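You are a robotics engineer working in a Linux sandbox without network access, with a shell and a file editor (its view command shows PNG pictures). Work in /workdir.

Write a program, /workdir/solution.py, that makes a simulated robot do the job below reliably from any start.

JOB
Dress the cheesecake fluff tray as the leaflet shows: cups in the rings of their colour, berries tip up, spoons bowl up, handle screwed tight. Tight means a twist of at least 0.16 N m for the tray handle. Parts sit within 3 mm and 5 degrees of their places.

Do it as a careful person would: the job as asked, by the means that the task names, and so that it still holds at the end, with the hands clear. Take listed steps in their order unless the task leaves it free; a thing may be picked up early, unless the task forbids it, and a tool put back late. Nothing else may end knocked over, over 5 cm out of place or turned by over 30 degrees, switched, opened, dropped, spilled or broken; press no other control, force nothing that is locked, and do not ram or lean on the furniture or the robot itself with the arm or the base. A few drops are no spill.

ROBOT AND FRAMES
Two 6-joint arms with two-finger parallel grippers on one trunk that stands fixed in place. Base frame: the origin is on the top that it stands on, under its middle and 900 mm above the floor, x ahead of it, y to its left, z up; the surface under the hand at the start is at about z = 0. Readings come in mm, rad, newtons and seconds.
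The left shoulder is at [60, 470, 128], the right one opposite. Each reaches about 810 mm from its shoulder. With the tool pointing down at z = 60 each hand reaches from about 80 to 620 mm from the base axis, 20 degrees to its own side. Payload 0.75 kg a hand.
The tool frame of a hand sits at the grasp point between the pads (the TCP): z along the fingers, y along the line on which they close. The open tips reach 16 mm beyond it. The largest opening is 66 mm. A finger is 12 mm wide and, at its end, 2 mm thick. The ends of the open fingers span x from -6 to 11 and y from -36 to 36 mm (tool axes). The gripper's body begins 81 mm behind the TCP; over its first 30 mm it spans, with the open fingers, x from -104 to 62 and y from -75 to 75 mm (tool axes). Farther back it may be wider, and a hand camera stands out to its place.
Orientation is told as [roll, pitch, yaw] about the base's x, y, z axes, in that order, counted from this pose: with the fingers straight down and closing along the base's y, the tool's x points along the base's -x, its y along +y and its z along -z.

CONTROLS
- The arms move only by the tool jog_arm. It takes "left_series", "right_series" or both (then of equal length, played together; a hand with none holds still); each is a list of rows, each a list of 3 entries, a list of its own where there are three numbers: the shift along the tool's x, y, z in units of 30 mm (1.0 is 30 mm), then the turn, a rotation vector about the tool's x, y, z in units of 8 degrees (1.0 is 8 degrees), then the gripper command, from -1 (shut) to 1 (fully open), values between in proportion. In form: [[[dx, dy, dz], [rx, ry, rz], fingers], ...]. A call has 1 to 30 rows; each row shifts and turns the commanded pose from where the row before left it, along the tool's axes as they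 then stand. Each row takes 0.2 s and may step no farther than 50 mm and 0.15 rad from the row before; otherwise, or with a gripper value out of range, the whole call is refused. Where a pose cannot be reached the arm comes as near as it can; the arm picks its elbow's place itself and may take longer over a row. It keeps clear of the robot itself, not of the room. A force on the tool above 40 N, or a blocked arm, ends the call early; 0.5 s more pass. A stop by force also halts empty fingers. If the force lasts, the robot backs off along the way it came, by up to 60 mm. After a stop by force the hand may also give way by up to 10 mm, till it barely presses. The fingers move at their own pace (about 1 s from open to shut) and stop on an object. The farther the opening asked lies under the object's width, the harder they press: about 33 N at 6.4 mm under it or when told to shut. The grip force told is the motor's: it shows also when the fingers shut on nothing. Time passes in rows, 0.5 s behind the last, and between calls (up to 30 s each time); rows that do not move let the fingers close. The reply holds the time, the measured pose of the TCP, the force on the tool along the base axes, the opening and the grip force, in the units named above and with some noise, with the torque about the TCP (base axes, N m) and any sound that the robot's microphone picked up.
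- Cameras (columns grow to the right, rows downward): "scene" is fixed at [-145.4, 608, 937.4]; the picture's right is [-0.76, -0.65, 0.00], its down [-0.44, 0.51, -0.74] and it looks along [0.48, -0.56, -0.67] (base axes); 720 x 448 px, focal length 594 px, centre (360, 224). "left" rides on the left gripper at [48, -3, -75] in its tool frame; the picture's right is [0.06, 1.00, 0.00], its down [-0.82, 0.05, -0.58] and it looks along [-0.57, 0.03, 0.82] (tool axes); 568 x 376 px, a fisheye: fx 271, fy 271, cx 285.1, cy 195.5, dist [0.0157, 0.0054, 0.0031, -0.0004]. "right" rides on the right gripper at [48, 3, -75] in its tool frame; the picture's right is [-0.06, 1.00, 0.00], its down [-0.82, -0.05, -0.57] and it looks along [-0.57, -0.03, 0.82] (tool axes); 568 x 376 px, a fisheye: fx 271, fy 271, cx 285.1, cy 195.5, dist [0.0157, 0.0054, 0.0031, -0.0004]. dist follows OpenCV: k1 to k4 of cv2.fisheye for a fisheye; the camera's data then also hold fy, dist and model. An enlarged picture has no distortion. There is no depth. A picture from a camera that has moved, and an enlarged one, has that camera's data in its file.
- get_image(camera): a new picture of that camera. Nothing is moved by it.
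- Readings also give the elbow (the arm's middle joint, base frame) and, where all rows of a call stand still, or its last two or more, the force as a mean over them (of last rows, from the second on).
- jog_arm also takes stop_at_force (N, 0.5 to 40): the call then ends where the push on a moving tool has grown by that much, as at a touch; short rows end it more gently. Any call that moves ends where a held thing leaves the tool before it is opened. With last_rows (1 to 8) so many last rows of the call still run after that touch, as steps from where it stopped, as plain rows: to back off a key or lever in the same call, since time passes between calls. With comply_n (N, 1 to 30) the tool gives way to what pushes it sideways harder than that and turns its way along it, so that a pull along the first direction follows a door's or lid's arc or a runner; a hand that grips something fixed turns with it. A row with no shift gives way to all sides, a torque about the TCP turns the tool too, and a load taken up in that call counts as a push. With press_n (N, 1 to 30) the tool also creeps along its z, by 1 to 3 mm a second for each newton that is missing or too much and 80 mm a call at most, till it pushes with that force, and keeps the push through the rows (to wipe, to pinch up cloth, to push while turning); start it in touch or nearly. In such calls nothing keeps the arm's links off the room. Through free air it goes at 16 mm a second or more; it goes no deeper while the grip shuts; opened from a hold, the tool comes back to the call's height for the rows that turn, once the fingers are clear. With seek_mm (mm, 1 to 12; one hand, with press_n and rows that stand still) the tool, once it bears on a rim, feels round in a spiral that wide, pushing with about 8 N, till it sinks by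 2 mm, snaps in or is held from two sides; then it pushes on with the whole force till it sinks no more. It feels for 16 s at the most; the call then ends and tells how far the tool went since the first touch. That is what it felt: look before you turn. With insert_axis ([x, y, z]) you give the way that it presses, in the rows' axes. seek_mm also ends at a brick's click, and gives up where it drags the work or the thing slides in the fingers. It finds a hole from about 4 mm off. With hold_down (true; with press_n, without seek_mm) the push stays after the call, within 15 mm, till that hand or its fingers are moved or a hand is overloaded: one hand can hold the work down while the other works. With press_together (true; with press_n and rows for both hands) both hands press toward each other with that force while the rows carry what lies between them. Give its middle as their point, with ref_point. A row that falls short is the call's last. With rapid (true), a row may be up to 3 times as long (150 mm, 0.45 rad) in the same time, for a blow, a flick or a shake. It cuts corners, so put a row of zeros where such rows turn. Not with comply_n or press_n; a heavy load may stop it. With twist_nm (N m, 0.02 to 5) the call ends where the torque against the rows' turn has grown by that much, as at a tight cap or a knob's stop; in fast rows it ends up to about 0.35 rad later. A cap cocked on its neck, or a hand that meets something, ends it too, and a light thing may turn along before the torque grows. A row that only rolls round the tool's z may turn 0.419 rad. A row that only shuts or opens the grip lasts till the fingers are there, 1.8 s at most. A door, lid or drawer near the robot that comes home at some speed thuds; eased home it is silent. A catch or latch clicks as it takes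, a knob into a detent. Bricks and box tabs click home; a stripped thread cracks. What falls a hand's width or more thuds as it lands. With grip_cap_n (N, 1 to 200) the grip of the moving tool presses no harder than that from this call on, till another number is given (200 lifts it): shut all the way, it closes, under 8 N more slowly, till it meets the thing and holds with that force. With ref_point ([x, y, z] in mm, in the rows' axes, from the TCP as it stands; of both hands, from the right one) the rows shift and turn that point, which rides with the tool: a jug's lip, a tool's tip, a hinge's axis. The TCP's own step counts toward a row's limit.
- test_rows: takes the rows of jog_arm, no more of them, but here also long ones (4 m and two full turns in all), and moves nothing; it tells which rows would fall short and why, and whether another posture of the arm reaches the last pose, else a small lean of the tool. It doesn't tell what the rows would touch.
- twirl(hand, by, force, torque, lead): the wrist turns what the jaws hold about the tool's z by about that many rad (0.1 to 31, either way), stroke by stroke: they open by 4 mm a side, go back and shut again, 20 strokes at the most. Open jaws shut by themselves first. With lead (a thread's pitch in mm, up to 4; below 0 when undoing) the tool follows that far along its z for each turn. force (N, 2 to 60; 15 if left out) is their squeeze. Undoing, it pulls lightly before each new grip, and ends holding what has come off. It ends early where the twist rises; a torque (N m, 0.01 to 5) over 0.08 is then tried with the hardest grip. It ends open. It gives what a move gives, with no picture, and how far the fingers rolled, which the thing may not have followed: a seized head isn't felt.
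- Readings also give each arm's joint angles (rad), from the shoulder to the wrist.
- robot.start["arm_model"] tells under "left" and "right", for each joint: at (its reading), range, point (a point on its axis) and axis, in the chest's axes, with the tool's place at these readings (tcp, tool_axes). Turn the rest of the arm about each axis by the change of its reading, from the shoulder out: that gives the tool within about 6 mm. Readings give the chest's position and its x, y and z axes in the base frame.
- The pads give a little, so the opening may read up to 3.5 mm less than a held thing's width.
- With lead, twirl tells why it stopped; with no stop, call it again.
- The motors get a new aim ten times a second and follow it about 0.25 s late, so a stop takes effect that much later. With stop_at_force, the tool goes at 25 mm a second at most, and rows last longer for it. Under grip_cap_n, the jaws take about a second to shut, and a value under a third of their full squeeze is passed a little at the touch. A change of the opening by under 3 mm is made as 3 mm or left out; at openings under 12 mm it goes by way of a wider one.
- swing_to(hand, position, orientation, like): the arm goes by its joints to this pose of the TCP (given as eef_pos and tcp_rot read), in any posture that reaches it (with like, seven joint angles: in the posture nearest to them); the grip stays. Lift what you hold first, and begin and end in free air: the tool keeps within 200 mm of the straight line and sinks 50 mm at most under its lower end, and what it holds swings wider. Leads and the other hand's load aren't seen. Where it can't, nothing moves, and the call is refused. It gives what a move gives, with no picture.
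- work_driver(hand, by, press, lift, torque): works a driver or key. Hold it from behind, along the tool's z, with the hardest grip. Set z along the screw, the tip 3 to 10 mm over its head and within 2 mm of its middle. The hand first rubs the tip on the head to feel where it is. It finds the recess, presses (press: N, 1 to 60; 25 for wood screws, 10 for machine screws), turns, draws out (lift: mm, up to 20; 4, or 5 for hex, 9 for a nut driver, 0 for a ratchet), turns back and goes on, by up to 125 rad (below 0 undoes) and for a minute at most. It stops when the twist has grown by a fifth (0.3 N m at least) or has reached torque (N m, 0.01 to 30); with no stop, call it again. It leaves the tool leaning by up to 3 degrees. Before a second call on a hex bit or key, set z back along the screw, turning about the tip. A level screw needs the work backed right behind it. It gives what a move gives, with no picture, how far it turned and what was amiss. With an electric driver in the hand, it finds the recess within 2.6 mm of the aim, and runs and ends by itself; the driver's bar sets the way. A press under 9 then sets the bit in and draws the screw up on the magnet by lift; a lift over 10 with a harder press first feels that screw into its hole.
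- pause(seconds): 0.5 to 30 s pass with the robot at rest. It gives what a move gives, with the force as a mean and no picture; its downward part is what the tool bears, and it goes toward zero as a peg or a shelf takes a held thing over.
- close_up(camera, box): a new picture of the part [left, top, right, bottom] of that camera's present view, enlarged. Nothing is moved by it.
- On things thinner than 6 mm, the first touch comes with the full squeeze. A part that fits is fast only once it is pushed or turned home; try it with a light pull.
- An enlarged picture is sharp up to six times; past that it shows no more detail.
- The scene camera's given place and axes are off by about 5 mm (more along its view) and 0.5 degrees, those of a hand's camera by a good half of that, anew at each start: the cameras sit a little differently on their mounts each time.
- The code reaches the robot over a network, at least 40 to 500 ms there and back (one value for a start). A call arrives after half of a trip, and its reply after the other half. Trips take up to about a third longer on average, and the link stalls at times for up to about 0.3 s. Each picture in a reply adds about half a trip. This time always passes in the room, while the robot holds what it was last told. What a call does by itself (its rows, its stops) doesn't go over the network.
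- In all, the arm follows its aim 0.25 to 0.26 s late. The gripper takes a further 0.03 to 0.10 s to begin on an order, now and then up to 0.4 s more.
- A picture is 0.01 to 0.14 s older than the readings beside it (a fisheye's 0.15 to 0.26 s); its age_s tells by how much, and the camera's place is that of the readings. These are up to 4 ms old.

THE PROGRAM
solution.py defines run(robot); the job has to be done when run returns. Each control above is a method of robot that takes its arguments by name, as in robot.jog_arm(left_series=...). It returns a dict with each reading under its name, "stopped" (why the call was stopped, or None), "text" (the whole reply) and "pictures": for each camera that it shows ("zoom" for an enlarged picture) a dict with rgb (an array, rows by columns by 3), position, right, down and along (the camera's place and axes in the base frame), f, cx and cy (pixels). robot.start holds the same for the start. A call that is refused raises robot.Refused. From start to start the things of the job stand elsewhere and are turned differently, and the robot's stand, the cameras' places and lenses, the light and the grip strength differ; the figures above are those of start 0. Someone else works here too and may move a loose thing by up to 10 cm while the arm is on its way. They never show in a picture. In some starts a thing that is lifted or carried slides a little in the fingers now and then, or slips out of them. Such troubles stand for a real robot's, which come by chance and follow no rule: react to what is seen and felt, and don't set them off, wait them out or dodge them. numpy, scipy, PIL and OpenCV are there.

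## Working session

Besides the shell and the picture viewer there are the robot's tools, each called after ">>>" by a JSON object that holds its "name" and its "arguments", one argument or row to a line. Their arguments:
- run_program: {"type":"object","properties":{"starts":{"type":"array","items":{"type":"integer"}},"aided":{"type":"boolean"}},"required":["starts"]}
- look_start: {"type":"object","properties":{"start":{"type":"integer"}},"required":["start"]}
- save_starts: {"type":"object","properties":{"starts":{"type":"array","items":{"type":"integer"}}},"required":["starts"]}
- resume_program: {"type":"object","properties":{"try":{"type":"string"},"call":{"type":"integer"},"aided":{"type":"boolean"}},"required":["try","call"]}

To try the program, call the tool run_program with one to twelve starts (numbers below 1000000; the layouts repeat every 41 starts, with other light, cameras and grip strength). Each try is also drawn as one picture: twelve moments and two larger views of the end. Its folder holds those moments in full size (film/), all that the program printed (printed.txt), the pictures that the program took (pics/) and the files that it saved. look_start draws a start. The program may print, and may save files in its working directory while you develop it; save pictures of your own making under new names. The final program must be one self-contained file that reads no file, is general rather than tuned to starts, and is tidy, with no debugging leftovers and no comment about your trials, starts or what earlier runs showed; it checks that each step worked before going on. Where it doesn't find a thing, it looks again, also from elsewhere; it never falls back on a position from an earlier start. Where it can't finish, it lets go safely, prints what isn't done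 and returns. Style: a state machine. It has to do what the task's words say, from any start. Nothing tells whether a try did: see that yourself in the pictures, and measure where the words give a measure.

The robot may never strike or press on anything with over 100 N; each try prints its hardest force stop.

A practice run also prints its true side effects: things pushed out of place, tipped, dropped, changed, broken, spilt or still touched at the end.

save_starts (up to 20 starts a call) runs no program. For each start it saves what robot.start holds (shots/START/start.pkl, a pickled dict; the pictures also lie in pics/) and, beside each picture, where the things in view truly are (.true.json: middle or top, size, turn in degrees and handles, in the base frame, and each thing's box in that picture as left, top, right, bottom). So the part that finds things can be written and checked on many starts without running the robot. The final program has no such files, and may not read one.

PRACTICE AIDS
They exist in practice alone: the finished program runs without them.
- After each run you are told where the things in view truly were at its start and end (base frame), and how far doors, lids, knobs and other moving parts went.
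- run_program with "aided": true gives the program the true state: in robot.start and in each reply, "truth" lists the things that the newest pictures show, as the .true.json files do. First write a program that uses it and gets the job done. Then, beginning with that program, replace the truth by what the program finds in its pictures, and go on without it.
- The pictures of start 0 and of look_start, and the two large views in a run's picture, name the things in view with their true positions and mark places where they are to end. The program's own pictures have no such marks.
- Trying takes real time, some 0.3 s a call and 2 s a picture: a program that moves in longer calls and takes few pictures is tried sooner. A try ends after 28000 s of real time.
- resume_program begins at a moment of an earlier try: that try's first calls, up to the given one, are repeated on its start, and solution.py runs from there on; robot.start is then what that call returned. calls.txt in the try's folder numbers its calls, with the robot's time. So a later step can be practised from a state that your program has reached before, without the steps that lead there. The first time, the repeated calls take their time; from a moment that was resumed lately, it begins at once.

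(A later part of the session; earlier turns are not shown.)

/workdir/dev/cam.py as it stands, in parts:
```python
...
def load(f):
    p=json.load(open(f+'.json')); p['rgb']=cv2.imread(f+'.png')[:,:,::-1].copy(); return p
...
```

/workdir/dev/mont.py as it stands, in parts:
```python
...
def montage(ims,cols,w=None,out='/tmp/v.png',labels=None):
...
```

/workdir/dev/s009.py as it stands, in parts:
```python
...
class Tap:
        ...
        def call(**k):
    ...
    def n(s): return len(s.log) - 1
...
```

```bash
cd /workdir && for f in dev/tap.py dev/x3.py dev/x4.py dev/x6.py dev/x7.py dev/x8.py dev/r5.py dev/mont.py; do echo "#### $f"; cat $f; done
```

```text
#### dev/tap.py


# ---- development only: logging and replay
import pickle as _pickle, os as _os, time as _time, traceback as _tb
np.set_printoptions(precision=2, suppress=True, linewidth=220)
class Tap:
    def __init__(s, robot, replay=None, upto=0):
        s.robot = robot; s.log = []; s.old = []; s.upto = upto
        s.Refused = robot.Refused if robot is not None else RuntimeError
        if replay:
            s.old = _pickle.load(open(replay, 'rb'))
        s.start = s.old[0]['reply'] if replay else robot.start
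        s.log.append(dict(name='start', args={}, reply=s.start)); s.notes = []
        s.truth = {}
    def __getattr__(s, name):
        def call(**k):
            n = len(s.log)
            if n <= s.upto:
                if n >= len(s.old): raise SystemExit('replay ended')
                e = s.old[n]
                if e['name'] != name or e['args'].get('camera') != k.get('camera') or set(e['args']) != set(k):
                    print('REPLAY DIVERGED at', n, name, e['name']); raise SystemExit('diverged')
                r = e['reply']
            else:
                r = dict(getattr(s.robot, name)(**k))
                if name not in ('get_image', 'close_up'):
                    r['pictures'] = {}
            s.log.append(dict(name=name, args=k, reply=r))
            if r.get('stopped'): print('  [%d] STOPPED %s' % (n, r['stopped']))
            if 'sound' in r.get('text', '').lower() or r.get('sound'): print('  [%d] SOUND' % n, r.get('sound'), [l for l in r['text'].split('\n') if 'sound' in l.lower()])
            return r
        return call
    @property
    def n(s): return len(s.log) - 1
    def save(s): _pickle.dump(s.log, open('log.pkl', 'wb'))
#### dev/x3.py

def near(tap, name, p=None):
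    for e in reversed(tap.log):
        t = [x for x in (e['reply'].get('truth') or []) if name in x['name']]
        if t:
            if p is None: return t
            b = min(t, key=lambda x: span(x['centre'], p))
            if span(b['centre'], p) < 30: return b
def go(arm, room, goal, load=None):
    sp = hand_spheres(arm.opening)
    if load is not None: sp = np.vstack([sp, load])
    r = room.route(arm, goal, sp)
    if r is None: raise Trouble('no route')
    return arm.move(*r)
def survey(tap, arm, tray, room):
    sg = 1 if arm.side == 'left' else -1
    c = tray[:3, 3]; views = []
    for az, tilt, back, z in [(0,0,0,250),(90,0,40,220),(55,15,60,220),(90,30,50,200),(30,30,40,200),(55,45,20,190),(140,0,0,220),(200,-25,0,240),(120,0,20,220),(55,20,70,260)]:
        a = np.radians(-sg * az)
        goal = frame(np.array([c[0]-20, c[1]+sg*50, z]) - heading(a) * back, hand_rotation(a, np.radians(tilt)))
        try: go(arm, room, goal)
        except Trouble as e: print('skip', az, tilt, e); continue
        v = arm.look(); views.append(v)
        p = spot_tray(v)
        if p is None: print('not spotted'); continue
        k = np.round(wrap(bearing(tray[:3,0]) - bearing(p[:3,0])) / (np.pi/3)); p = p @ frame([0,0,0], rot(UP*k*np.pi/3))
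        p, I, share, n = fit_tray(v, p, (12,8,4,2,2), [15,15,15,.1,.1,.1])
        if share > 0.4: arm.sightings.append(sighting(v, tray, p, I))
        m = arm.chain.calibrate(arm.sightings, None)
        print(tap.n, arm.side, 'share %.2f' % share, 'miss', arm.miss(goal), 'off', difference(p, tray)[:3])
    arm.fingers = fit_fingers(views, arm.chain.mount)
    print(arm.chain.calibrate(arm.sightings, arm.fingers), arm.chain.errors[:6] * 57.3, arm.chain.errors[6:9])
def job(tap):
    L, R = Arm(tap, 'left'), Arm(tap, 'right')
    c = near(tap, 'serving tray')[0]['centre']; tray = frame([c[0], c[1], DECK], rot(UP*np.pi/2)); dy = c[1] + 10
    room = Room(160)
    go(L, room, hand_at([300, 350, 300], -0.4, 0))
    survey(tap, R, tray, room)
    go(R, room, hand_at([300, -350, 300], 0.4, 0))
    survey(tap, L, tray, room)
    cups = [np.array([x, y + dy, BOARD]) for x, y in [(240,205),(430,205),(335,205),(240,310),(335,310),(430,310)]]
    wells = [apply(tray, WELLS[i]) - UP * 9 for i in (3, 2, 4, 5, 1, 0)]
    tilt = np.radians(33); placed = []
    fixed = [[*apply(tray, s)[:2], 8, SLEEVE_TOP] for s in SLEEVES] + [[c[0], c[1], 120, DECK], [c[0], c[1], 5, 98]] + [[220, -355 + dy, 15, 208]]
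    rack = [np.array([435, -364 + 34*i + dy, BOARD]) for i in range(6)]
    posts = lambda l, r=28, h=67: [[p[0], p[1], r, p[2] + h] for p in l]
    T = lambda t: t and (t['name'][:5], t['centre'], t['yaw'], t['tilt'])
    for i in range(6):
        cup, well = cups[i], wells[i]
        room = Room(BOARD, fixed + posts(cups[i:] + placed) + posts(rack, 11, 104))
        az = bearing(cup - L.chain.shoulder)
        go(L, room, hand_at(cup + UP*100 - heading(az)*20, az, tilt))
        L.look(); t = near(tap, 'cup', cup); print('cup', T(t))
        grasp = hand_at(cup + UP*47, az, tilt)
        L.move(shifted(grasp, UP*35), grasp, stride=15); print(' at miss', L.miss(grasp)); n0 = tap.n; print(' settled', L.settle(grasp, within=(1,1,2)), tap.n - n0, L.miss(grasp))
        held = invert(L.pose) @ frame(cup)
        L.set_opening(0, force=15)
        load = carried(held, np.array([[*(d*r + UP*z)[:3], 1] for d in around(12) for r, z in [(20,0),(28,28),(28,62)]]))
        L.move(shifted(grasp, UP*20), free=True)
        room = Room(BOARD, fixed + posts(cups[i+1:] + placed) + posts(rack, 11, 104))
        az2 = bearing(well - L.chain.shoulder)
        put = hand_at(well + UP*47, az2, tilt); put = shifted(put, well - apply(put @ held, [0,0,0])); pt = held[:3, 3]
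        go(L, room, shifted(put, UP*45), load); print(' over', L.miss(shifted(put, UP*45)))
        L.move(L.aimed(shifted(put, UP*15), pt), stride=12); n0 = tap.n; print(' settled', L.settle(shifted(put, UP*15), pt, (0.8, 0.8, 3)), tap.n - n0); L.look(); print(' low', apply(L.pose @ held, [0,0,33.5]), T(near(tap, 'cup', well)))
        L.move(L.aimed(shifted(put, -UP*2), pt), stride=5, free=False); print(' down', L.miss(put, pt), L.reply['left_contact_force'])
        L.set_opening(65.9)
        L.move(shifted(put, UP*45), stride=15); L.look(); print(tap.n, ' left', T(near(tap, 'cup', well)), well)
        placed.append(well)
    go(L, Room(BOARD, fixed + posts(placed)), hand_at([325, 230 + dy, 230], -1.57, 0.2)); L.look()
    print('CUPS DONE', tap.n)
    sleeves = [apply(tray, SLEEVES[i]) + UP*28 for i in (5, 0, 4, 1, 3, 2)]; print(sleeves)
    tilt = np.radians(50); az = np.pi/2; done = []
    R.set_opening(30)
    for i in range(6):
        sp, sl = rack[i], sleeves[i]
        room = Room(BOARD, fixed + posts(placed) + posts(rack[i:] + done, 11, 104))
        grasp = hand_at(sp + UP*62, az, tilt)
        go(R, room, shifted(grasp, [0, -35, 20])); R.look(); R.look_at([sp, sp + UP*104]); print('spoon', T(near(tap, 'spoon', sp)))
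        R.move(grasp, stride=12); n0 = tap.n; print(' settled', R.settle(grasp), tap.n - n0, R.miss(grasp))
        held = invert(R.pose) @ frame(sp); pt = held[:3, 3]
        R.set_opening(0); print(tap.n, ' width', R.opening, R.reply['right_grip_force'], R.miss(grasp)); R.look(); print(T(near(tap, 'spoon', sp)))
        R.move(R.aimed(shifted(grasp, UP*45)), stride=10); R.look(); R.look_at([sp + UP*30, sp + UP*150]); print(' lifted', apply(R.pose @ held, [0,0,51.5]), T(near(tap, 'spoon', sp)))
        load = carried(held, np.array([[0, 0, z, 5 if z < 70 else 10] for z in range(4, 100, 10)]))
        room = Room(BOARD, fixed + posts(placed) + posts(rack[i+1:] + done, 11, 104) + posts(rack, 9, 26))
        put = shifted(grasp, sl - apply(grasp, pt))
        go(R, room, shifted(put, UP*42), load); print(' over', R.miss(shifted(put, UP*42), pt)); L.look_at([sl - UP*30, sl + UP*60])
        R.move(R.aimed(shifted(put, UP*8), pt), stride=12); n0 = tap.n; print(' settled', R.settle(shifted(put, UP*8), pt, (0.6, 0.6, 2.5)), tap.n - n0)
        R.look(); R.look_at([sl - UP*10, sl + UP*30]); L.look_at([sl - UP*30, sl + UP*60]); print(' low', apply(R.pose @ held, [0,0,51.5]), T(near(tap, 'spoon', sl)))
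        R.move(R.aimed(shifted(put, -UP*22), pt), stride=5, free=False); print(' down', R.miss(put, pt), R.reply['right_contact_force']); R.look(); print(T(near(tap, 'spoon', sl)))
        R.set_opening(30); R.look(); print(tap.n, ' open', T(near(tap, 'spoon', sl)), sl)
        R.move(shifted(R.pose, [0, -35, 25]), stride=15); R.look(); print(' left', T(near(tap, 'spoon', sl)))
        done.append(sl - UP*26)
    print('SPOONS DONE', tap.n)
    return locals()
def run(robot):
    tap = Tap(robot)
    try: job(tap)
    except BaseException: print(_tb.format_exc())
    tap.save()
#### dev/x4.py
def posture(arm, room, point, opening, tilt, rise):
    sp = hand_spheres(opening); radial = bearing(point - arm.chain.shoulder); best = (-1e9,)
    for d in np.radians(np.arange(-80, 81, 8)):
        pose = hand_at(point, radial + d, tilt)
        gap = room.along([pose, shifted(pose, UP*12), shifted(pose, UP*25)], sp); strain = arm.chain.strain(shifted(pose, UP*rise))
        score = min(gap, 9) - 100 * max(0, strain - 0.94) - 1.5 * abs(d)
        if score > best[0]: best = (score, radial + d, gap, strain)
    print('  posture', np.degrees(best[1]), np.degrees(radial), best[2:])
    return best[1]
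def job2(tap, L, R, tray, dy, fixed, placed, done, posts, T, rack, **_):
    berries = [np.array([x, y + dy, BOARD]) for x, y in [(345,-210.5),(283,-210),(345,-272),(283,-272),(345,-334),(283,-334)]]
    fixed = fixed + posts(done, 11, 104) + posts(rack, 9, 26); tilt = np.radians(38); put_b = []
    R.set_opening(42)
    for i in range(6):
        b, cup = berries[i], placed[5 - i]; dish = cup + UP*55
        others = fixed + posts(berries[i+1:] + put_b, 15, 33)
        room = Room(BOARD, others + posts(placed) + posts([b], 15, 33))
        az = posture(R, Room(BOARD, others + posts(placed)), b + UP*16, 42, tilt, 50)
        az2 = posture(R, Room(BOARD, others + posts([p for p in placed if p is not cup])), dish + UP*16, 38, tilt, 65)
        grasp = hand_at(b + UP*16, az, tilt)
        go(R, room, shifted(grasp, UP*40 - heading(az)*20)); R.look(); R.look_at([b + UP*16], 60); print('berry', T(near(tap, 'berry', b)))
        R.move(shifted(grasp, UP*20), grasp, stride=10); n0 = tap.n; print(' settled', R.settle(grasp), tap.n - n0, R.miss(grasp))
        held = invert(R.pose) @ frame(b); pt = held[:3, 3]
        R.set_opening(0, force=[4, 3, 5, 6, 2, 4][i]); print(tap.n, ' width', R.opening, R.reply['right_grip_force'], R.miss(grasp)); R.look(); print(T(near(tap, 'berry', b)))
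        R.move(R.aimed(shifted(grasp, UP*30)), stride=10); R.look(); print(' lifted', apply(R.pose @ held, [0,0,16.5]), T(near(tap, 'berry', b)), R.opening, R.reply['right_grip_force'])
        load = carried(held, np.array([[0, 0, 14, 15], [0, 0, 24, 9]]))
        room = Room(BOARD, others + posts(placed))
        put = hand_at(dish + UP*16, az2, tilt); put = shifted(put, dish - apply(put, pt))
        go(R, room, shifted(put, UP*30), load); print(' over', R.miss(shifted(put, UP*30), pt)); R.look(); L.look_at([dish - UP*30, dish + UP*60])
        R.move(R.aimed(shifted(put, UP*8), pt), stride=12); n0 = tap.n; print(' settled', R.settle(shifted(put, UP*8), pt, (0.7, 0.7, 2.5)), tap.n - n0)
        R.look(); print(' low', apply(R.pose @ held, [0,0,16.5]), T(near(tap, 'berry', dish)))
        R.move(R.aimed(shifted(put, -UP*0.5), pt), stride=4, free=False); print(' down', R.miss(put, pt), R.reply['right_contact_force']); R.look(); print(T(near(tap, 'berry', dish)))
        R.set_opening(38); R.look(); print(tap.n, ' open', T(near(tap, 'berry', dish)), dish)
        R.move(shifted(R.pose, UP*35), stride=15); R.set_opening(42); R.look(); print(' left', T(near(tap, 'berry', dish)))
        put_b.append(dish)
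    print('BERRIES DONE', tap.n)
    fixed = fixed + posts(placed) + posts(put_b, 15, 33)
    h = np.array([220, -355 + dy, BOARD]); tilt = np.radians(25); az = bearing(h - R.chain.shoulder)
    grasp = hand_at(h + UP*124, az, tilt)
    go(R, Room(BOARD, fixed), shifted(grasp, UP*50 - heading(az)*15)); R.look(); R.look_at([h, h + UP*144], 30); print(near(tap, 'handle'))
    print('HOVER', tap.n)
    return locals()
#### dev/x6.py
def body(a): return np.vstack([carried(a.pose, hand_spheres(a.opening)), arm_spheres(a.chain, a.angles)])
def job3(tap, L, R, tray, dy, fixed, h, tilt, az, grasp, **_):
    F = lambda: (R.reply['right_contact_force'], R.reply['right_wrist_torque'])
    R.move(shifted(grasp, UP*25), grasp, stride=10); print(' settled', R.settle(grasp, within=(.5,.5,1)), R.miss(grasp))
    held = invert(R.pose) @ frame(h); pt = held[:3, 3]
    R.set_opening(0, force=20); print(tap.n, ' width', R.opening, R.reply['right_grip_force'], R.miss(grasp)); R.look()
    R.move(R.aimed(shifted(grasp, UP*30)), stride=10); R.look(); R.look_at([h + UP*30, h + UP*170], 20)
    fixed = [f for f in fixed if f[3] != 208]
    load = carried(held, np.array([[0, 0, z, 9] for z in range(8, 110, 10)]))
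    top = tray[:3, 3] + UP*16
    az2 = bearing(top - R.chain.shoulder)
    put = hand_at(top + UP*124, az2, tilt); put = shifted(put, top - apply(put, pt))
    go(L, Room(BOARD, fixed), hand_at([385, 140 + dy, 215], -2.0, 0.15))
    room = Room(BOARD, fixed, body(L))
    print('gap', room.along([shifted(put, UP*25)], hand_spheres(29)))
    for p in room.route(R, shifted(put, UP*25), np.vstack([load, hand_spheres(29)])): print('route', apply(p, pt))
    go(R, room, shifted(put, UP*25), load); print(' over', R.miss(shifted(put, UP*25), pt))
    R.move(R.aimed(shifted(put, UP*6), pt), stride=12); print(' settled', R.settle(shifted(put, UP*6), pt, (0.5, 0.5, 2.5)), R.miss(put, pt))
    R.look(); R.look_at([top - UP*15, top + UP*30]); L.look_at([top - UP*15, top + UP*30]); print('ABOVE', tap.n)
    for dz in (0, -4, -8, -12):
        R.move(R.aimed(shifted(put, UP*dz), pt), stride=3, free=False); print(dz, R.miss(put, pt), F()); L.look_at([top - UP*15, top + UP*30])
    print('DOWN', tap.n)
    return locals()
#### dev/x7.py
def body(a): return np.vstack([carried(a.pose, hand_spheres(a.opening)), arm_spheres(a.chain, a.angles)])
def job3(tap, L, R, tray, dy, fixed, h, tilt, az, grasp, **_):
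    F = lambda: (R.reply['right_contact_force'], R.reply['right_wrist_torque'])
    R.move(shifted(grasp, UP*25), grasp, stride=10); print(' settled', R.settle(grasp, within=(.5,.5,1)), R.miss(grasp))
    held = invert(R.pose) @ frame(h); pt = held[:3, 3]
    R.set_opening(0, force=20); print(tap.n, ' width', R.opening, R.reply['right_grip_force'], R.miss(grasp)); R.look()
    R.move(R.aimed(shifted(grasp, UP*30)), stride=10); R.look(); R.look_at([h + UP*30, h + UP*170], 20)
    fixed = [f for f in fixed if f[3] != 208]
    load = carried(held, np.array([[0, 0, z, 9] for z in range(8, 110, 10)]))
    top = tray[:3, 3] + UP*16
    az2 = bearing(top - R.chain.shoulder)
    put = hand_at(top + UP*124, az2, tilt); put = shifted(put, top - apply(put, pt))
    go(L, Room(BOARD, fixed), hand_at([385, 140 + dy, 215], -2.0, 0.15))
    room = Room(BOARD, fixed, body(L))
    print('gap', room.along([shifted(put, UP*25)], hand_spheres(29)))
    for p in room.route(R, shifted(put, UP*25), np.vstack([load, hand_spheres(29)])): print('route', apply(p, pt))
    go(R, room, shifted(put, UP*25), load); print(' over', R.miss(shifted(put, UP*25), pt))
    R.move(R.aimed(shifted(put, UP*6), pt), stride=12); print(' settled', R.settle(shifted(put, UP*6), pt, (0.5, 0.5, 2.5)), R.miss(put, pt))
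    R.look(); R.look_at([top - UP*15, top + UP*30]); L.look_at([top - UP*15, top + UP*30]); print('ABOVE', tap.n)
    for dz in (0, -4):
        R.move(R.aimed(shifted(put, UP*dz), pt), stride=3, free=False); print(dz, R.miss(put, pt), F()); L.look_at([top - UP*15, top + UP*30])
    print('DOWN', tap.n)
    go(L, Room(BOARD, fixed), hand_at([425, 220 + dy, 285], -2.0, 0.15))
    axis = top * [1, 1, 0]; z = apply(R.pose, PINCH)[2]
    def cone(a, z): return hand_at(axis + UP*z, az2 + np.radians(a), tilt)
    R.set_opening(0, force=7)
    start = 0
    for k in range(20):
        poses = [cone(a, z - 1.0 * (start - a) / 120) for a in np.arange(start - 10, -56, -5)]
        R.move(*poses, free=False)
        lag = R.command - R.angles
        print(tap.n, 'stroke', k, 'miss', R.miss(poses[-1]), 'z %.1f' % apply(R.pose, PINCH)[2], 'roll lag %.1f' % (lag[5]*1e3), F(), R.opening, R.reply['right_grip_force'])
        R.set_opening(40)
        if k % 2 == 0: L.look_at([top - UP*15, top + UP*15])
        start = 55
        R.move(*[cone(a, z) for a in np.arange(-45, 56, 10)]); R.settle(cone(55, z), within=(.6,.6,1.5))
        if k % 4 == 0: R.look()
        R.set_opening(0, force=7)
    return locals()
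#### dev/x8.py
def job4(tap, L, R, cone, z, top, **_):
    def tq():
        r = R.reply; t = np.array(r['right_wrist_torque']); return 'roll %.3f vert %.2f' % (-t @ read_pose(r, 'right')[:3, 2], t[2])
    R.set_opening(40); a = 55
    for a in range(52, 30, -3):
        R.move(cone(a, z)); print('free', a, tq())
    R.settle(cone(a, z))
    for force in (12, 20, 200):
        R.set_opening(0, force=force); print('grip', R.reply['right_grip_force'], tq())
        for k in range(10):
            a -= 3; R.move(cone(a, z), free=False); print(force, a, tq(), R.miss(cone(a, z)), R.reply['right_contact_force'], R.reply['right_grip_force'])
        L.look_at([top - UP*15, top + UP*15])
    print(R.reply['text'])
    for k in range(20):
        a += 3; R.move(cone(a, z), free=False); print('undo', a, tq())
    R.set_opening(40)
#### dev/r5.py
def run(robot):
    global print
    tap = Tap(robot, '/workdir/runs/017_start0/log.pkl', 573); real = print
    try:
        print = lambda *a, **k: None
        v = job3(**job2(**job(tap))); print = real
        job4(**v)
    except BaseException: real(_tb.format_exc())
    tap.save()
#### dev/mont.py
import sys,cv2,numpy as np
def montage(ims,cols,w=None,out='/tmp/v.png',labels=None):
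    h0,w0=ims[0].shape[:2]; w=w or w0; h=int(h0*w/w0)
    o=[]
    for i,im in enumerate(ims):
        s=min(w/im.shape[1],h/im.shape[0]); r=cv2.resize(np.ascontiguousarray(im),None,fx=s,fy=s,interpolation=cv2.INTER_AREA if s<1 else cv2.INTER_CUBIC)[:h,:w]
        c=np.zeros((h,w,3),np.uint8); c[:r.shape[0],:r.shape[1]]=r
        cv2.putText(c,str(labels[i] if labels else i),(4,16),0,0.55,(0,255,255),1); o.append(c)
    while len(o)%cols: o.append(np.zeros_like(o[0]))
    cv2.imwrite(out,np.vstack([np.hstack(o[i:i+cols]) for i in range(0,len(o),cols)]))
if __name__=='__main__':
    montage([cv2.imread(f) for f in sys.argv[3:]],int(sys.argv[1]),int(sys.argv[2]),labels=[f.split('/')[-1][:-4] for f in sys.argv[3:]])
```

View /workdir/start0/pics/000_scene.png

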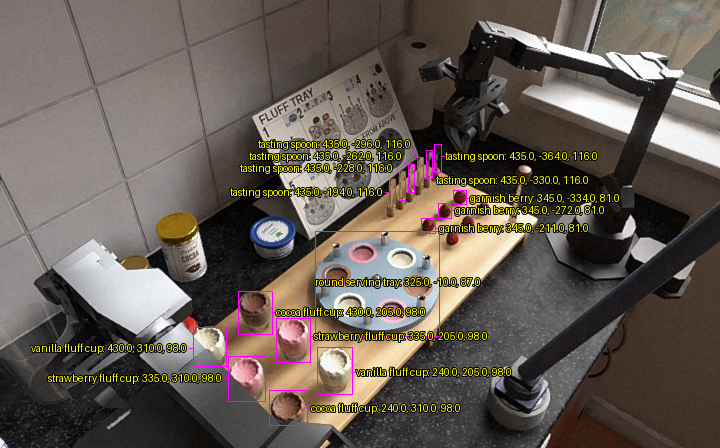

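```bash
cd /workdir && ls shots/0 shots/0/pics runs/018_start0 && ls runs/018_start0/pics | wc -l && cat shots/0/pics/*scene*.true.json | head -c 3000
```

```text
runs/018_start0:
calls.txt
film
film.png
log.pkl
pics
printed.txt
solution.py

shots/0:
pics
start.pkl

shots/0/pics:
000_left.json
000_left.png
000_left.true.json
000_right.json
000_right.png
000_right.true.json
000_scene.json
000_scene.png
000_scene.true.json
6
{"time_s": 0.0, "things": [{"name": "round serving tray", "centre": [325.0, -10.0, 87.0], "size": [240.0, 240.0, 46.0], "yaw": -90.0, "tilt": 0, "foot_top_z": [64.0, 110.0], "box": [315, 231, 439, 336]}, {"name": "vanilla fluff cup", "centre": [430.0, 310.0, 98.0], "size": [56.0, 56.0, 67.0], "yaw": -90.0, "tilt": 0, "foot_top_z": [64.0, 131.0], "box": [193, 327, 226, 366]}, {"name": "strawberry fluff cup", "centre": [335.0, 205.0, 98.0], "size": [56.0, 56.0, 67.0], "yaw": -90.0, "tilt": 0, "foot_top_z": [64.0, 131.0], "box": [276, 318, 310, 362]}, {"name": "cocoa fluff cup", "centre": [240.0, 310.0, 98.0], "size": [56.0, 56.0, 67.0], "yaw": -90.0, "tilt": 0, "foot_top_z": [64.0, 131.0], "box": [269, 390, 307, 425]}, {"name": "vanilla fluff cup", "centre": [240.0, 205.0, 98.0], "size": [56.0, 56.0, 67.0], "yaw": -90.0, "tilt": 0, "foot_top_z": [64.0, 131.0], "box": [317, 347, 352, 394]}, {"name": "strawberry fluff cup", "centre": [335.0, 310.0, 98.0], "size": [56.0, 56.0, 67.0], "yaw": -90.0, "tilt": 0, "foot_top_z": [64.0, 131.0], "box": [228, 356, 265, 401]}, {"name": "cocoa fluff cup", "centre": [430.0, 205.0, 98.0], "size": [56.0, 56.0, 67.0], "yaw": -90.0, "tilt": 0, "foot_top_z": [64.0, 131.0], "box": [238, 291, 272, 334]}, {"name": "tasting spoon", "centre": [435.0, -194.0, 116.0], "size": [20.0, 4.0, 103.0], "yaw": -90.0, "tilt": 1, "foot_top_z":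 [64.0, 168.0], "box": [389, 179, 395, 207]}, {"name": "tasting spoon", "centre": [435.0, -228.0, 116.0], "size": [20.0, 4.0, 103.0], "yaw": -90.0, "tilt": 1, "foot_top_z": [64.0, 168.0], "box": [399, 171, 405, 200]}, {"name": "tasting spoon", "centre": [435.0, -262.0, 116.0], "size": [20.0, 4.0, 103.0], "yaw": -90.0, "tilt": 1, "foot_top_z": [64.0, 168.0], "box": [408, 164, 414, 192]}, {"name": "tasting spoon", "centre": [435.0, -296.0, 116.0], "size": [20.0, 4.0, 103.0], "yaw": -90.0, "tilt": 1, "foot_top_z": [64.0, 168.0], "box": [417, 157, 423, 185]}, {"name": "tasting spoon", "centre": [435.0, -330.0, 116.0], "size": [20.0, 4.0, 103.0], "yaw": -90.0, "tilt": 1, "foot_top_z": [64.0, 168.0], "box": [426, 150, 432, 178]}, {"name": "tasting spoon", "centre": [435.0, -364.0, 116.0], "size": [20.0, 4.0, 103.0], "yaw": -90.0, "tilt": 1, "foot_top_z": [64.0, 168.0], "box": [434, 144, 441, 172]}, {"name": "garnish berry", "centre": [345.0, -211.0, 81.0], "size": [30.0, 28.0, 33.0], "yaw": -90.0, "tilt": 0, "foot_top_z": [64.0, 97.0], "box": [421, 218, 435, 233]}, {"name": "garnish berry", "centre": [345.0, -272.0, 81.0], "size": [30.0, 28.0, 33.0], "yaw": -20.0, "tilt": 0, "foot_top_z": [64.0, 97.0], "box": [438, 203, 451, 218]}, {"name": "garnish berry", "centre": [345.0, -334.0, 81.0], "size": [30.0, 28.0, 33.0], "yaw": 50.0, "tilt": 0, "foot_top_z": [64.0, 97.0], "box": [453, 190, 466, 204]}]}
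```

```bash
cd /workdir && python3 - <<'E'
import json,glob
for s in range(31):
    T={}
    for f in glob.glob(f'shots/{s}/pics/*.true.json'):
        for t in json.load(open(f))['things']:
            T[(t['name'][:7],tuple(t['centre'][:2]))]=t['yaw']
    k=sorted(T)
    print(s,' '.join(f"{n[:3]}({int(p[0])},{int(p[1])})" for n,p in k if n[:3] in('rou','van','coc')), [T[x] for x in k if x[0][:3]=='rou'])
E
ls runs/*/pics | wc -l; ls -la runs/*/log.pkl
```

```text
0 coc(240,310) coc(430,205) rou(325,-10) van(240,205) van(430,310) [-90.0]
1 coc(240,310) coc(430,205) rou(325,-10) van(240,205) van(430,310) [-90.0]
2 coc(240,360) coc(430,255) rou(325,40) van(240,255) van(430,360) [-90.0]
3 coc(240,310) coc(430,205) rou(325,-10) van(240,205) van(430,310) [-90.0]
4 coc(240,310) coc(430,205) rou(325,-10) van(240,205) van(430,310) [-90.0]
5 coc(240,310) coc(430,205) rou(325,-10) van(240,205) van(430,310) [-90.0]
6 coc(240,310) coc(430,205) rou(325,-10) van(240,205) van(430,310) [-90.0]
7 coc(240,360) coc(430,255) rou(325,40) van(240,255) van(430,360) [-90.0]
8 coc(240,310) coc(430,205) rou(325,-10) van(240,205) van(430,310) [-90.0]
9 coc(240,310) coc(430,205) rou(325,-10) van(240,205) van(430,310) [-90.0]
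10 coc(240,310) coc(430,205) rou(325,-10) van(240,205) van(430,310) [-90.0]
11 coc(240,360) coc(430,255) rou(325,40) van(240,255) van(430,360) [-90.0]
12 coc(240,310) coc(430,205) rou(325,-10) van(240,205) van(430,310) [-90.0]
13 coc(240,360) coc(430,255) rou(325,40) van(240,255) van(430,360) [-90.0]
14 coc(240,310) coc(430,205) rou(325,-10) van(240,205) van(430,310) [-90.0]
15 coc(240,310) coc(430,205) rou(325,-10) van(240,205) van(430,310) [-90.0]
16 coc(240,360) coc(430,255) rou(325,40) van(240,255) van(430,360) [-90.0]
17 coc(240,310) coc(430,205) rou(325,-10) van(240,205) van(430,310) [-90.0]
18 coc(240,310) coc(430,205) rou(325,-10) van(240,205) van(430,310) [-90.0]
19 coc(240,360) coc(430,255) rou(325,40) van(240,255) van(430,360) [-90.0]
20 coc(240,310) coc(430,205) rou(325,-10) van(240,205) van(430,310) [-90.0]
21 coc(240,360) coc(430,255) rou(325,40) van(240,255) van(430,360) [-90.0]
22 coc(240,310) coc(430,205) rou(325,-10) van(240,205) van(430,310) [-90.0]
23 coc(240,310) coc(430,205) rou(325,-10) van(240,205) van(430,310) [-90.0]
24 coc(240,310) coc(430,205) rou(325,-10) van(240,205) van(430,310) [-90.0]
25 coc(240,310) coc(430,205) rou(325,-10) van(240,205) van(430,310) [-90.0]
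26 coc(240,310) coc(430,205) rou(325,-10) van(240,205) van(430,310) [-90.0]
27 coc(240,310) coc(430,205) rou(325,-10) van(240,205) van(430,310) [-90.0]
28 coc(240,310) coc(430,205) rou(325,-10) van(240,205) van(430,310) [-90.0]
29 coc(240,310) coc(430,205) rou(325,-10) van(240,205) van(430,310) [-90.0]
30 coc(240,310) coc(430,205) rou(325,-10) van(240,205) van(430,310) [-90.0]
915
-rw-r--r-- 1 agent agent  24457107 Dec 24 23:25 runs/006_start0/log.pkl
-rw-r--r-- 1 agent agent  24457147 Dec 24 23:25 runs/006_start2/log.pkl
-rw-r--r-- 1 agent agent   6220942 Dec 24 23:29 runs/007_start0/log.pkl
-rw-r--r-- 1 agent agent  35054056 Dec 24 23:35 runs/008_start0/log.pkl
-rw-r--r-- 1 agent agent  46642284 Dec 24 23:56 runs/009_start0/log.pkl
-rw-r--r-- 1 agent agent  84257961 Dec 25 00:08 runs/011_start0/log.pkl
-rw-r--r-- 1 agent agent 128751424 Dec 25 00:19 runs/012_start0/log.pkl
-rw-r--r-- 1 agent agent 137556948 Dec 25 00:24 runs/013_start0/log.pkl
-rw-r--r-- 1 agent agent 134262244 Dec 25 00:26 runs/014_start0/log.pkl
-rw-r--r-- 1 agent agent 137506402 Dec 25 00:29 runs/015_start0/log.pkl
-rw-r--r-- 1 agent agent 135565440 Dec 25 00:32 runs/016_start0/log.pkl
-rw-r--r-- 1 agent agent 148800598 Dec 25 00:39 runs/017_start0/log.pkl
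-rw-r--r-- 1 agent agent 151848503 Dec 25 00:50 runs/018_start0/log.pkl
```

```bash
cd /workdir && python3 dev/mont.py 4 480 shots/{1,2,3,4,5,6,7,8,9,10,11,12}/pics/000_scene.png
```

```text
(no output)
```

View /tmp/v.png

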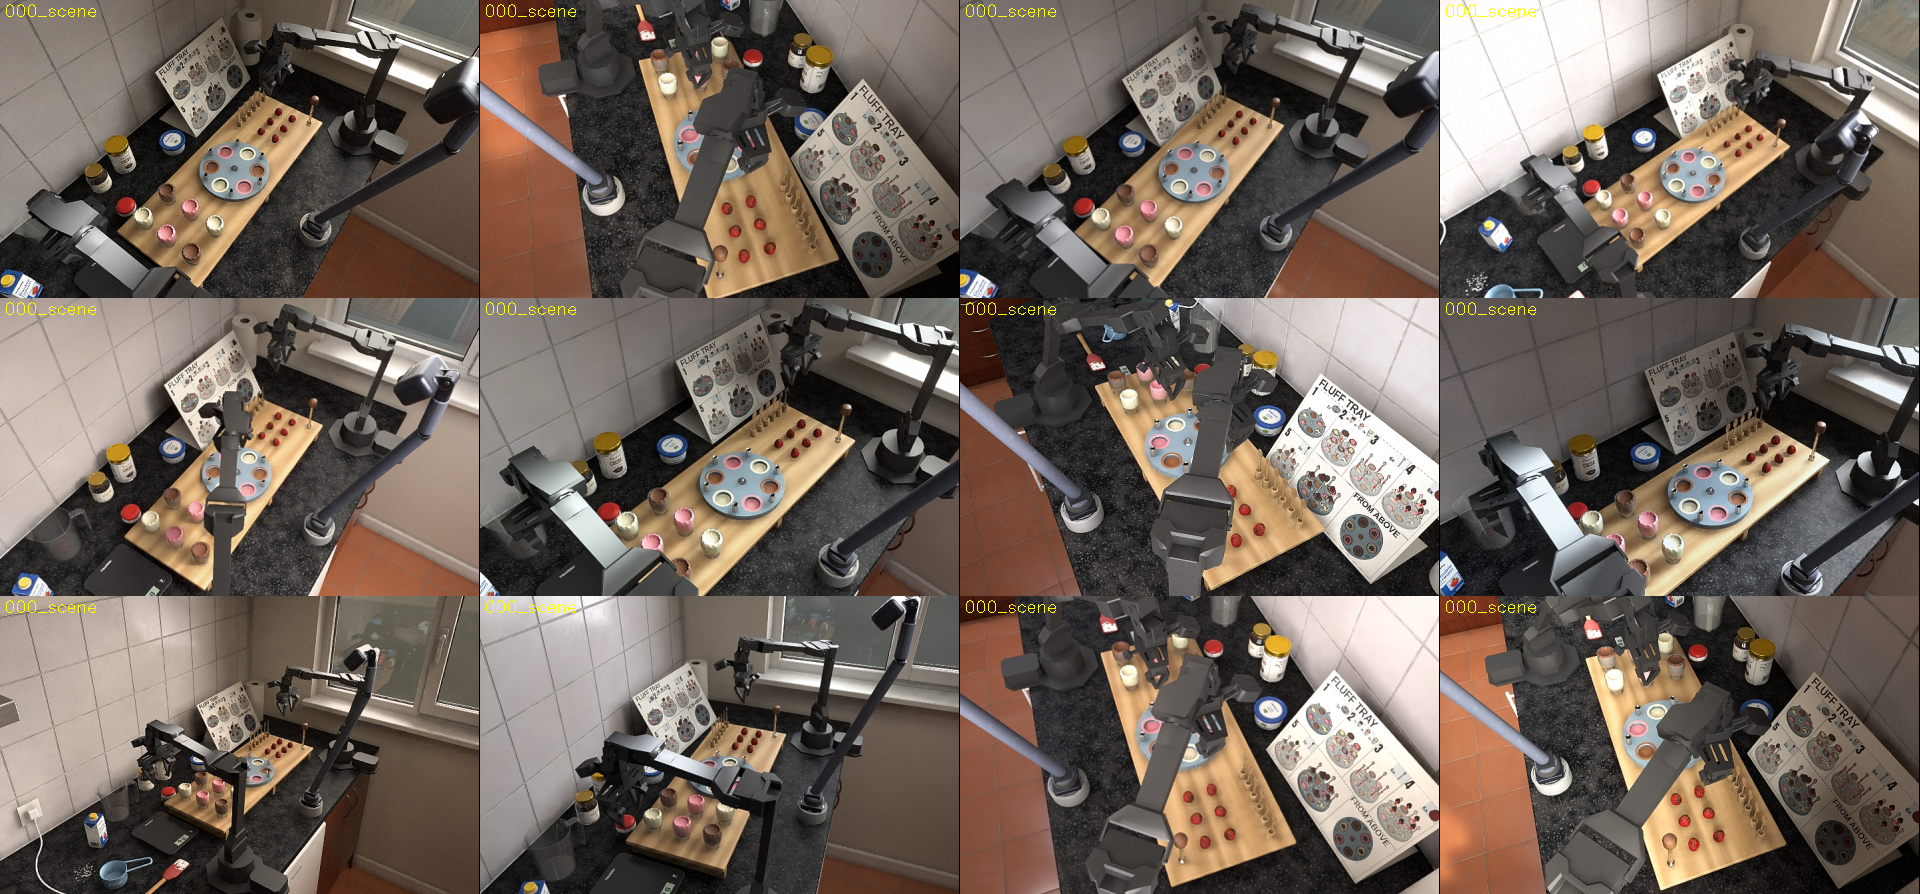

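```bash
cd /workdir && cat > dev/lv.py <<'E'
# lv.py LOG COLS WIDTH call... : montage of logged pictures ; no calls -> list
import sys,pickle,numpy as np
sys.path.insert(0,'/workdir/dev'); from mont import montage
log=pickle.load(open(sys.argv[1] if sys.argv[1].endswith('.pkl') else '/workdir/runs/'+sys.argv[1]+'/log.pkl','rb'))
if len(sys.argv)==2:
    print(' '.join('%d%s%s'%(i,e['args']['camera'][0].upper(),'z' if e['name']=='close_up' else '') for i,e in enumerate(log) if e['name'] in('get_image','close_up')))
else:
    ids=[int(a) for a in sys.argv[4:]]
    ims=[list(log[i]['reply']['pictures'].values())[0]['rgb'][...,::-1] for i in ids]
    montage(ims,int(sys.argv[2]),int(sys.argv[3]),labels=ids)
E
python3 dev/lv.py 018_start0
```

```text
3R 5R 7R 9R 11R 13R 15R 17R 19R 21R 24L 26L 28L 30L 32L 34L 36L 38L 40L 42L 44L 53L 57L 59L 67L 71L 73L 79L 83L 85L 91L 95L 97L 105L 109L 111L 118L 122L 124L 127R 128Rz 131R 133R 134Rz 136Lz 140R 141Rz 142Lz 144R 146R 148R 150R 151Rz 155R 157R 158Rz 160Lz 163R 164Rz 165Lz 167R 169R 171R 173R 174Rz 177R 179R 180Rz 182Lz 187R 188Rz 189Lz 191R 193R 195R 197R 198Rz 201R 203R 204Rz 206Lz 209R 210Rz 211Lz 213R 215R 217R 219R 220Rz 225R 227R 228Rz 230Lz 234R 235Rz 236Lz 238R 240R 242R 244R 245Rz 248R 250R 251Rz 253Lz 258R 259Rz 260Lz 262R 264R 266R 269R 270Rz 273R 275R 277R 278Lz 280R 282R 284R 287R 289R 290Rz 294R 296R 298R 299Lz 301R 303R 305R 308R 310R 311Rz 314R 316R 318R 319Lz 323R 325R 327R 330R 332R 333Rz 336R 338R 340R 341Lz 343R 345R 347R 350R 352R 353Rz 358R 360R 362R 363Lz 366R 368R 370R 373R 375R 376Rz 381R 383R 385R 386Lz 388R 390R 392R 395R 397R 398Rz 402R 404R 405Rz 414R 415Rz 416Lz 418Lz 420Lz 425Lz 429R 437Lz 448Lz 450R 459Lz 474Lz 478R 489Lz 505Lz 512R 522Lz 539Lz 547R 557Lz 600Lz 612Lz 624Lz
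```

```bash
cd /workdir && python3 dev/lv.py 018_start0 4 480 3 5 7 9 11 13 15 17 19 21 24 26 28 30 32 34 36 38 40 42
```

```text
(no output)
```

View /tmp/v.png

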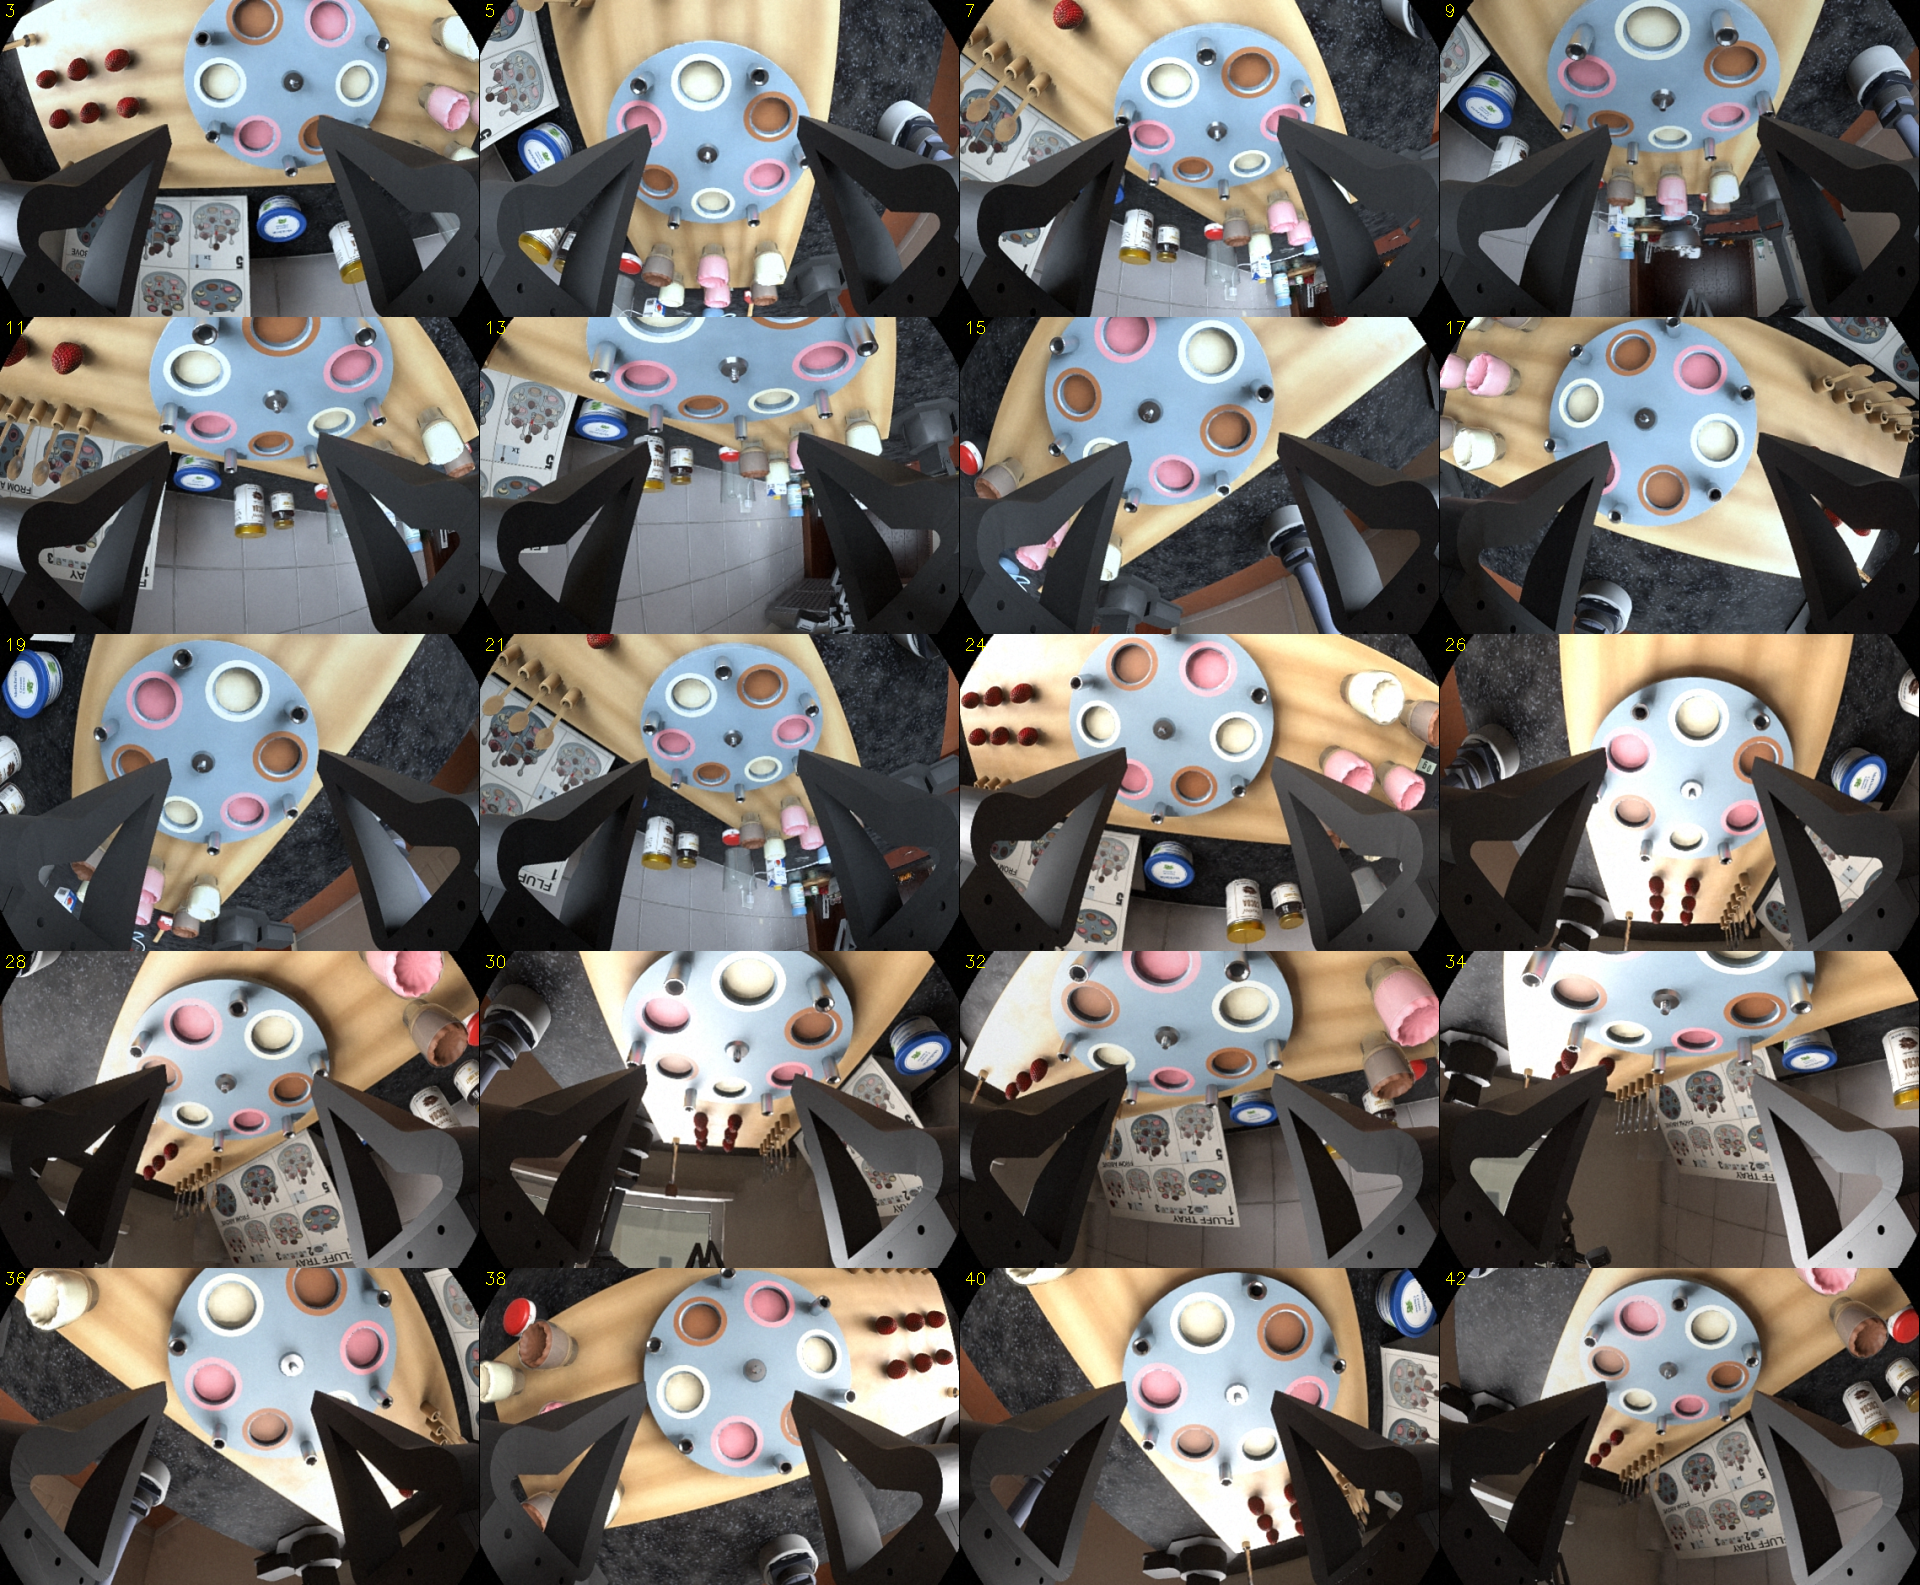

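```bash
cd /workdir && python3 dev/lv.py 018_start0 4 480 44 53 57 59 67 71 73 79 83 85 91 95 97 105 109 111 118 122 124
```

```text
(no output)
```

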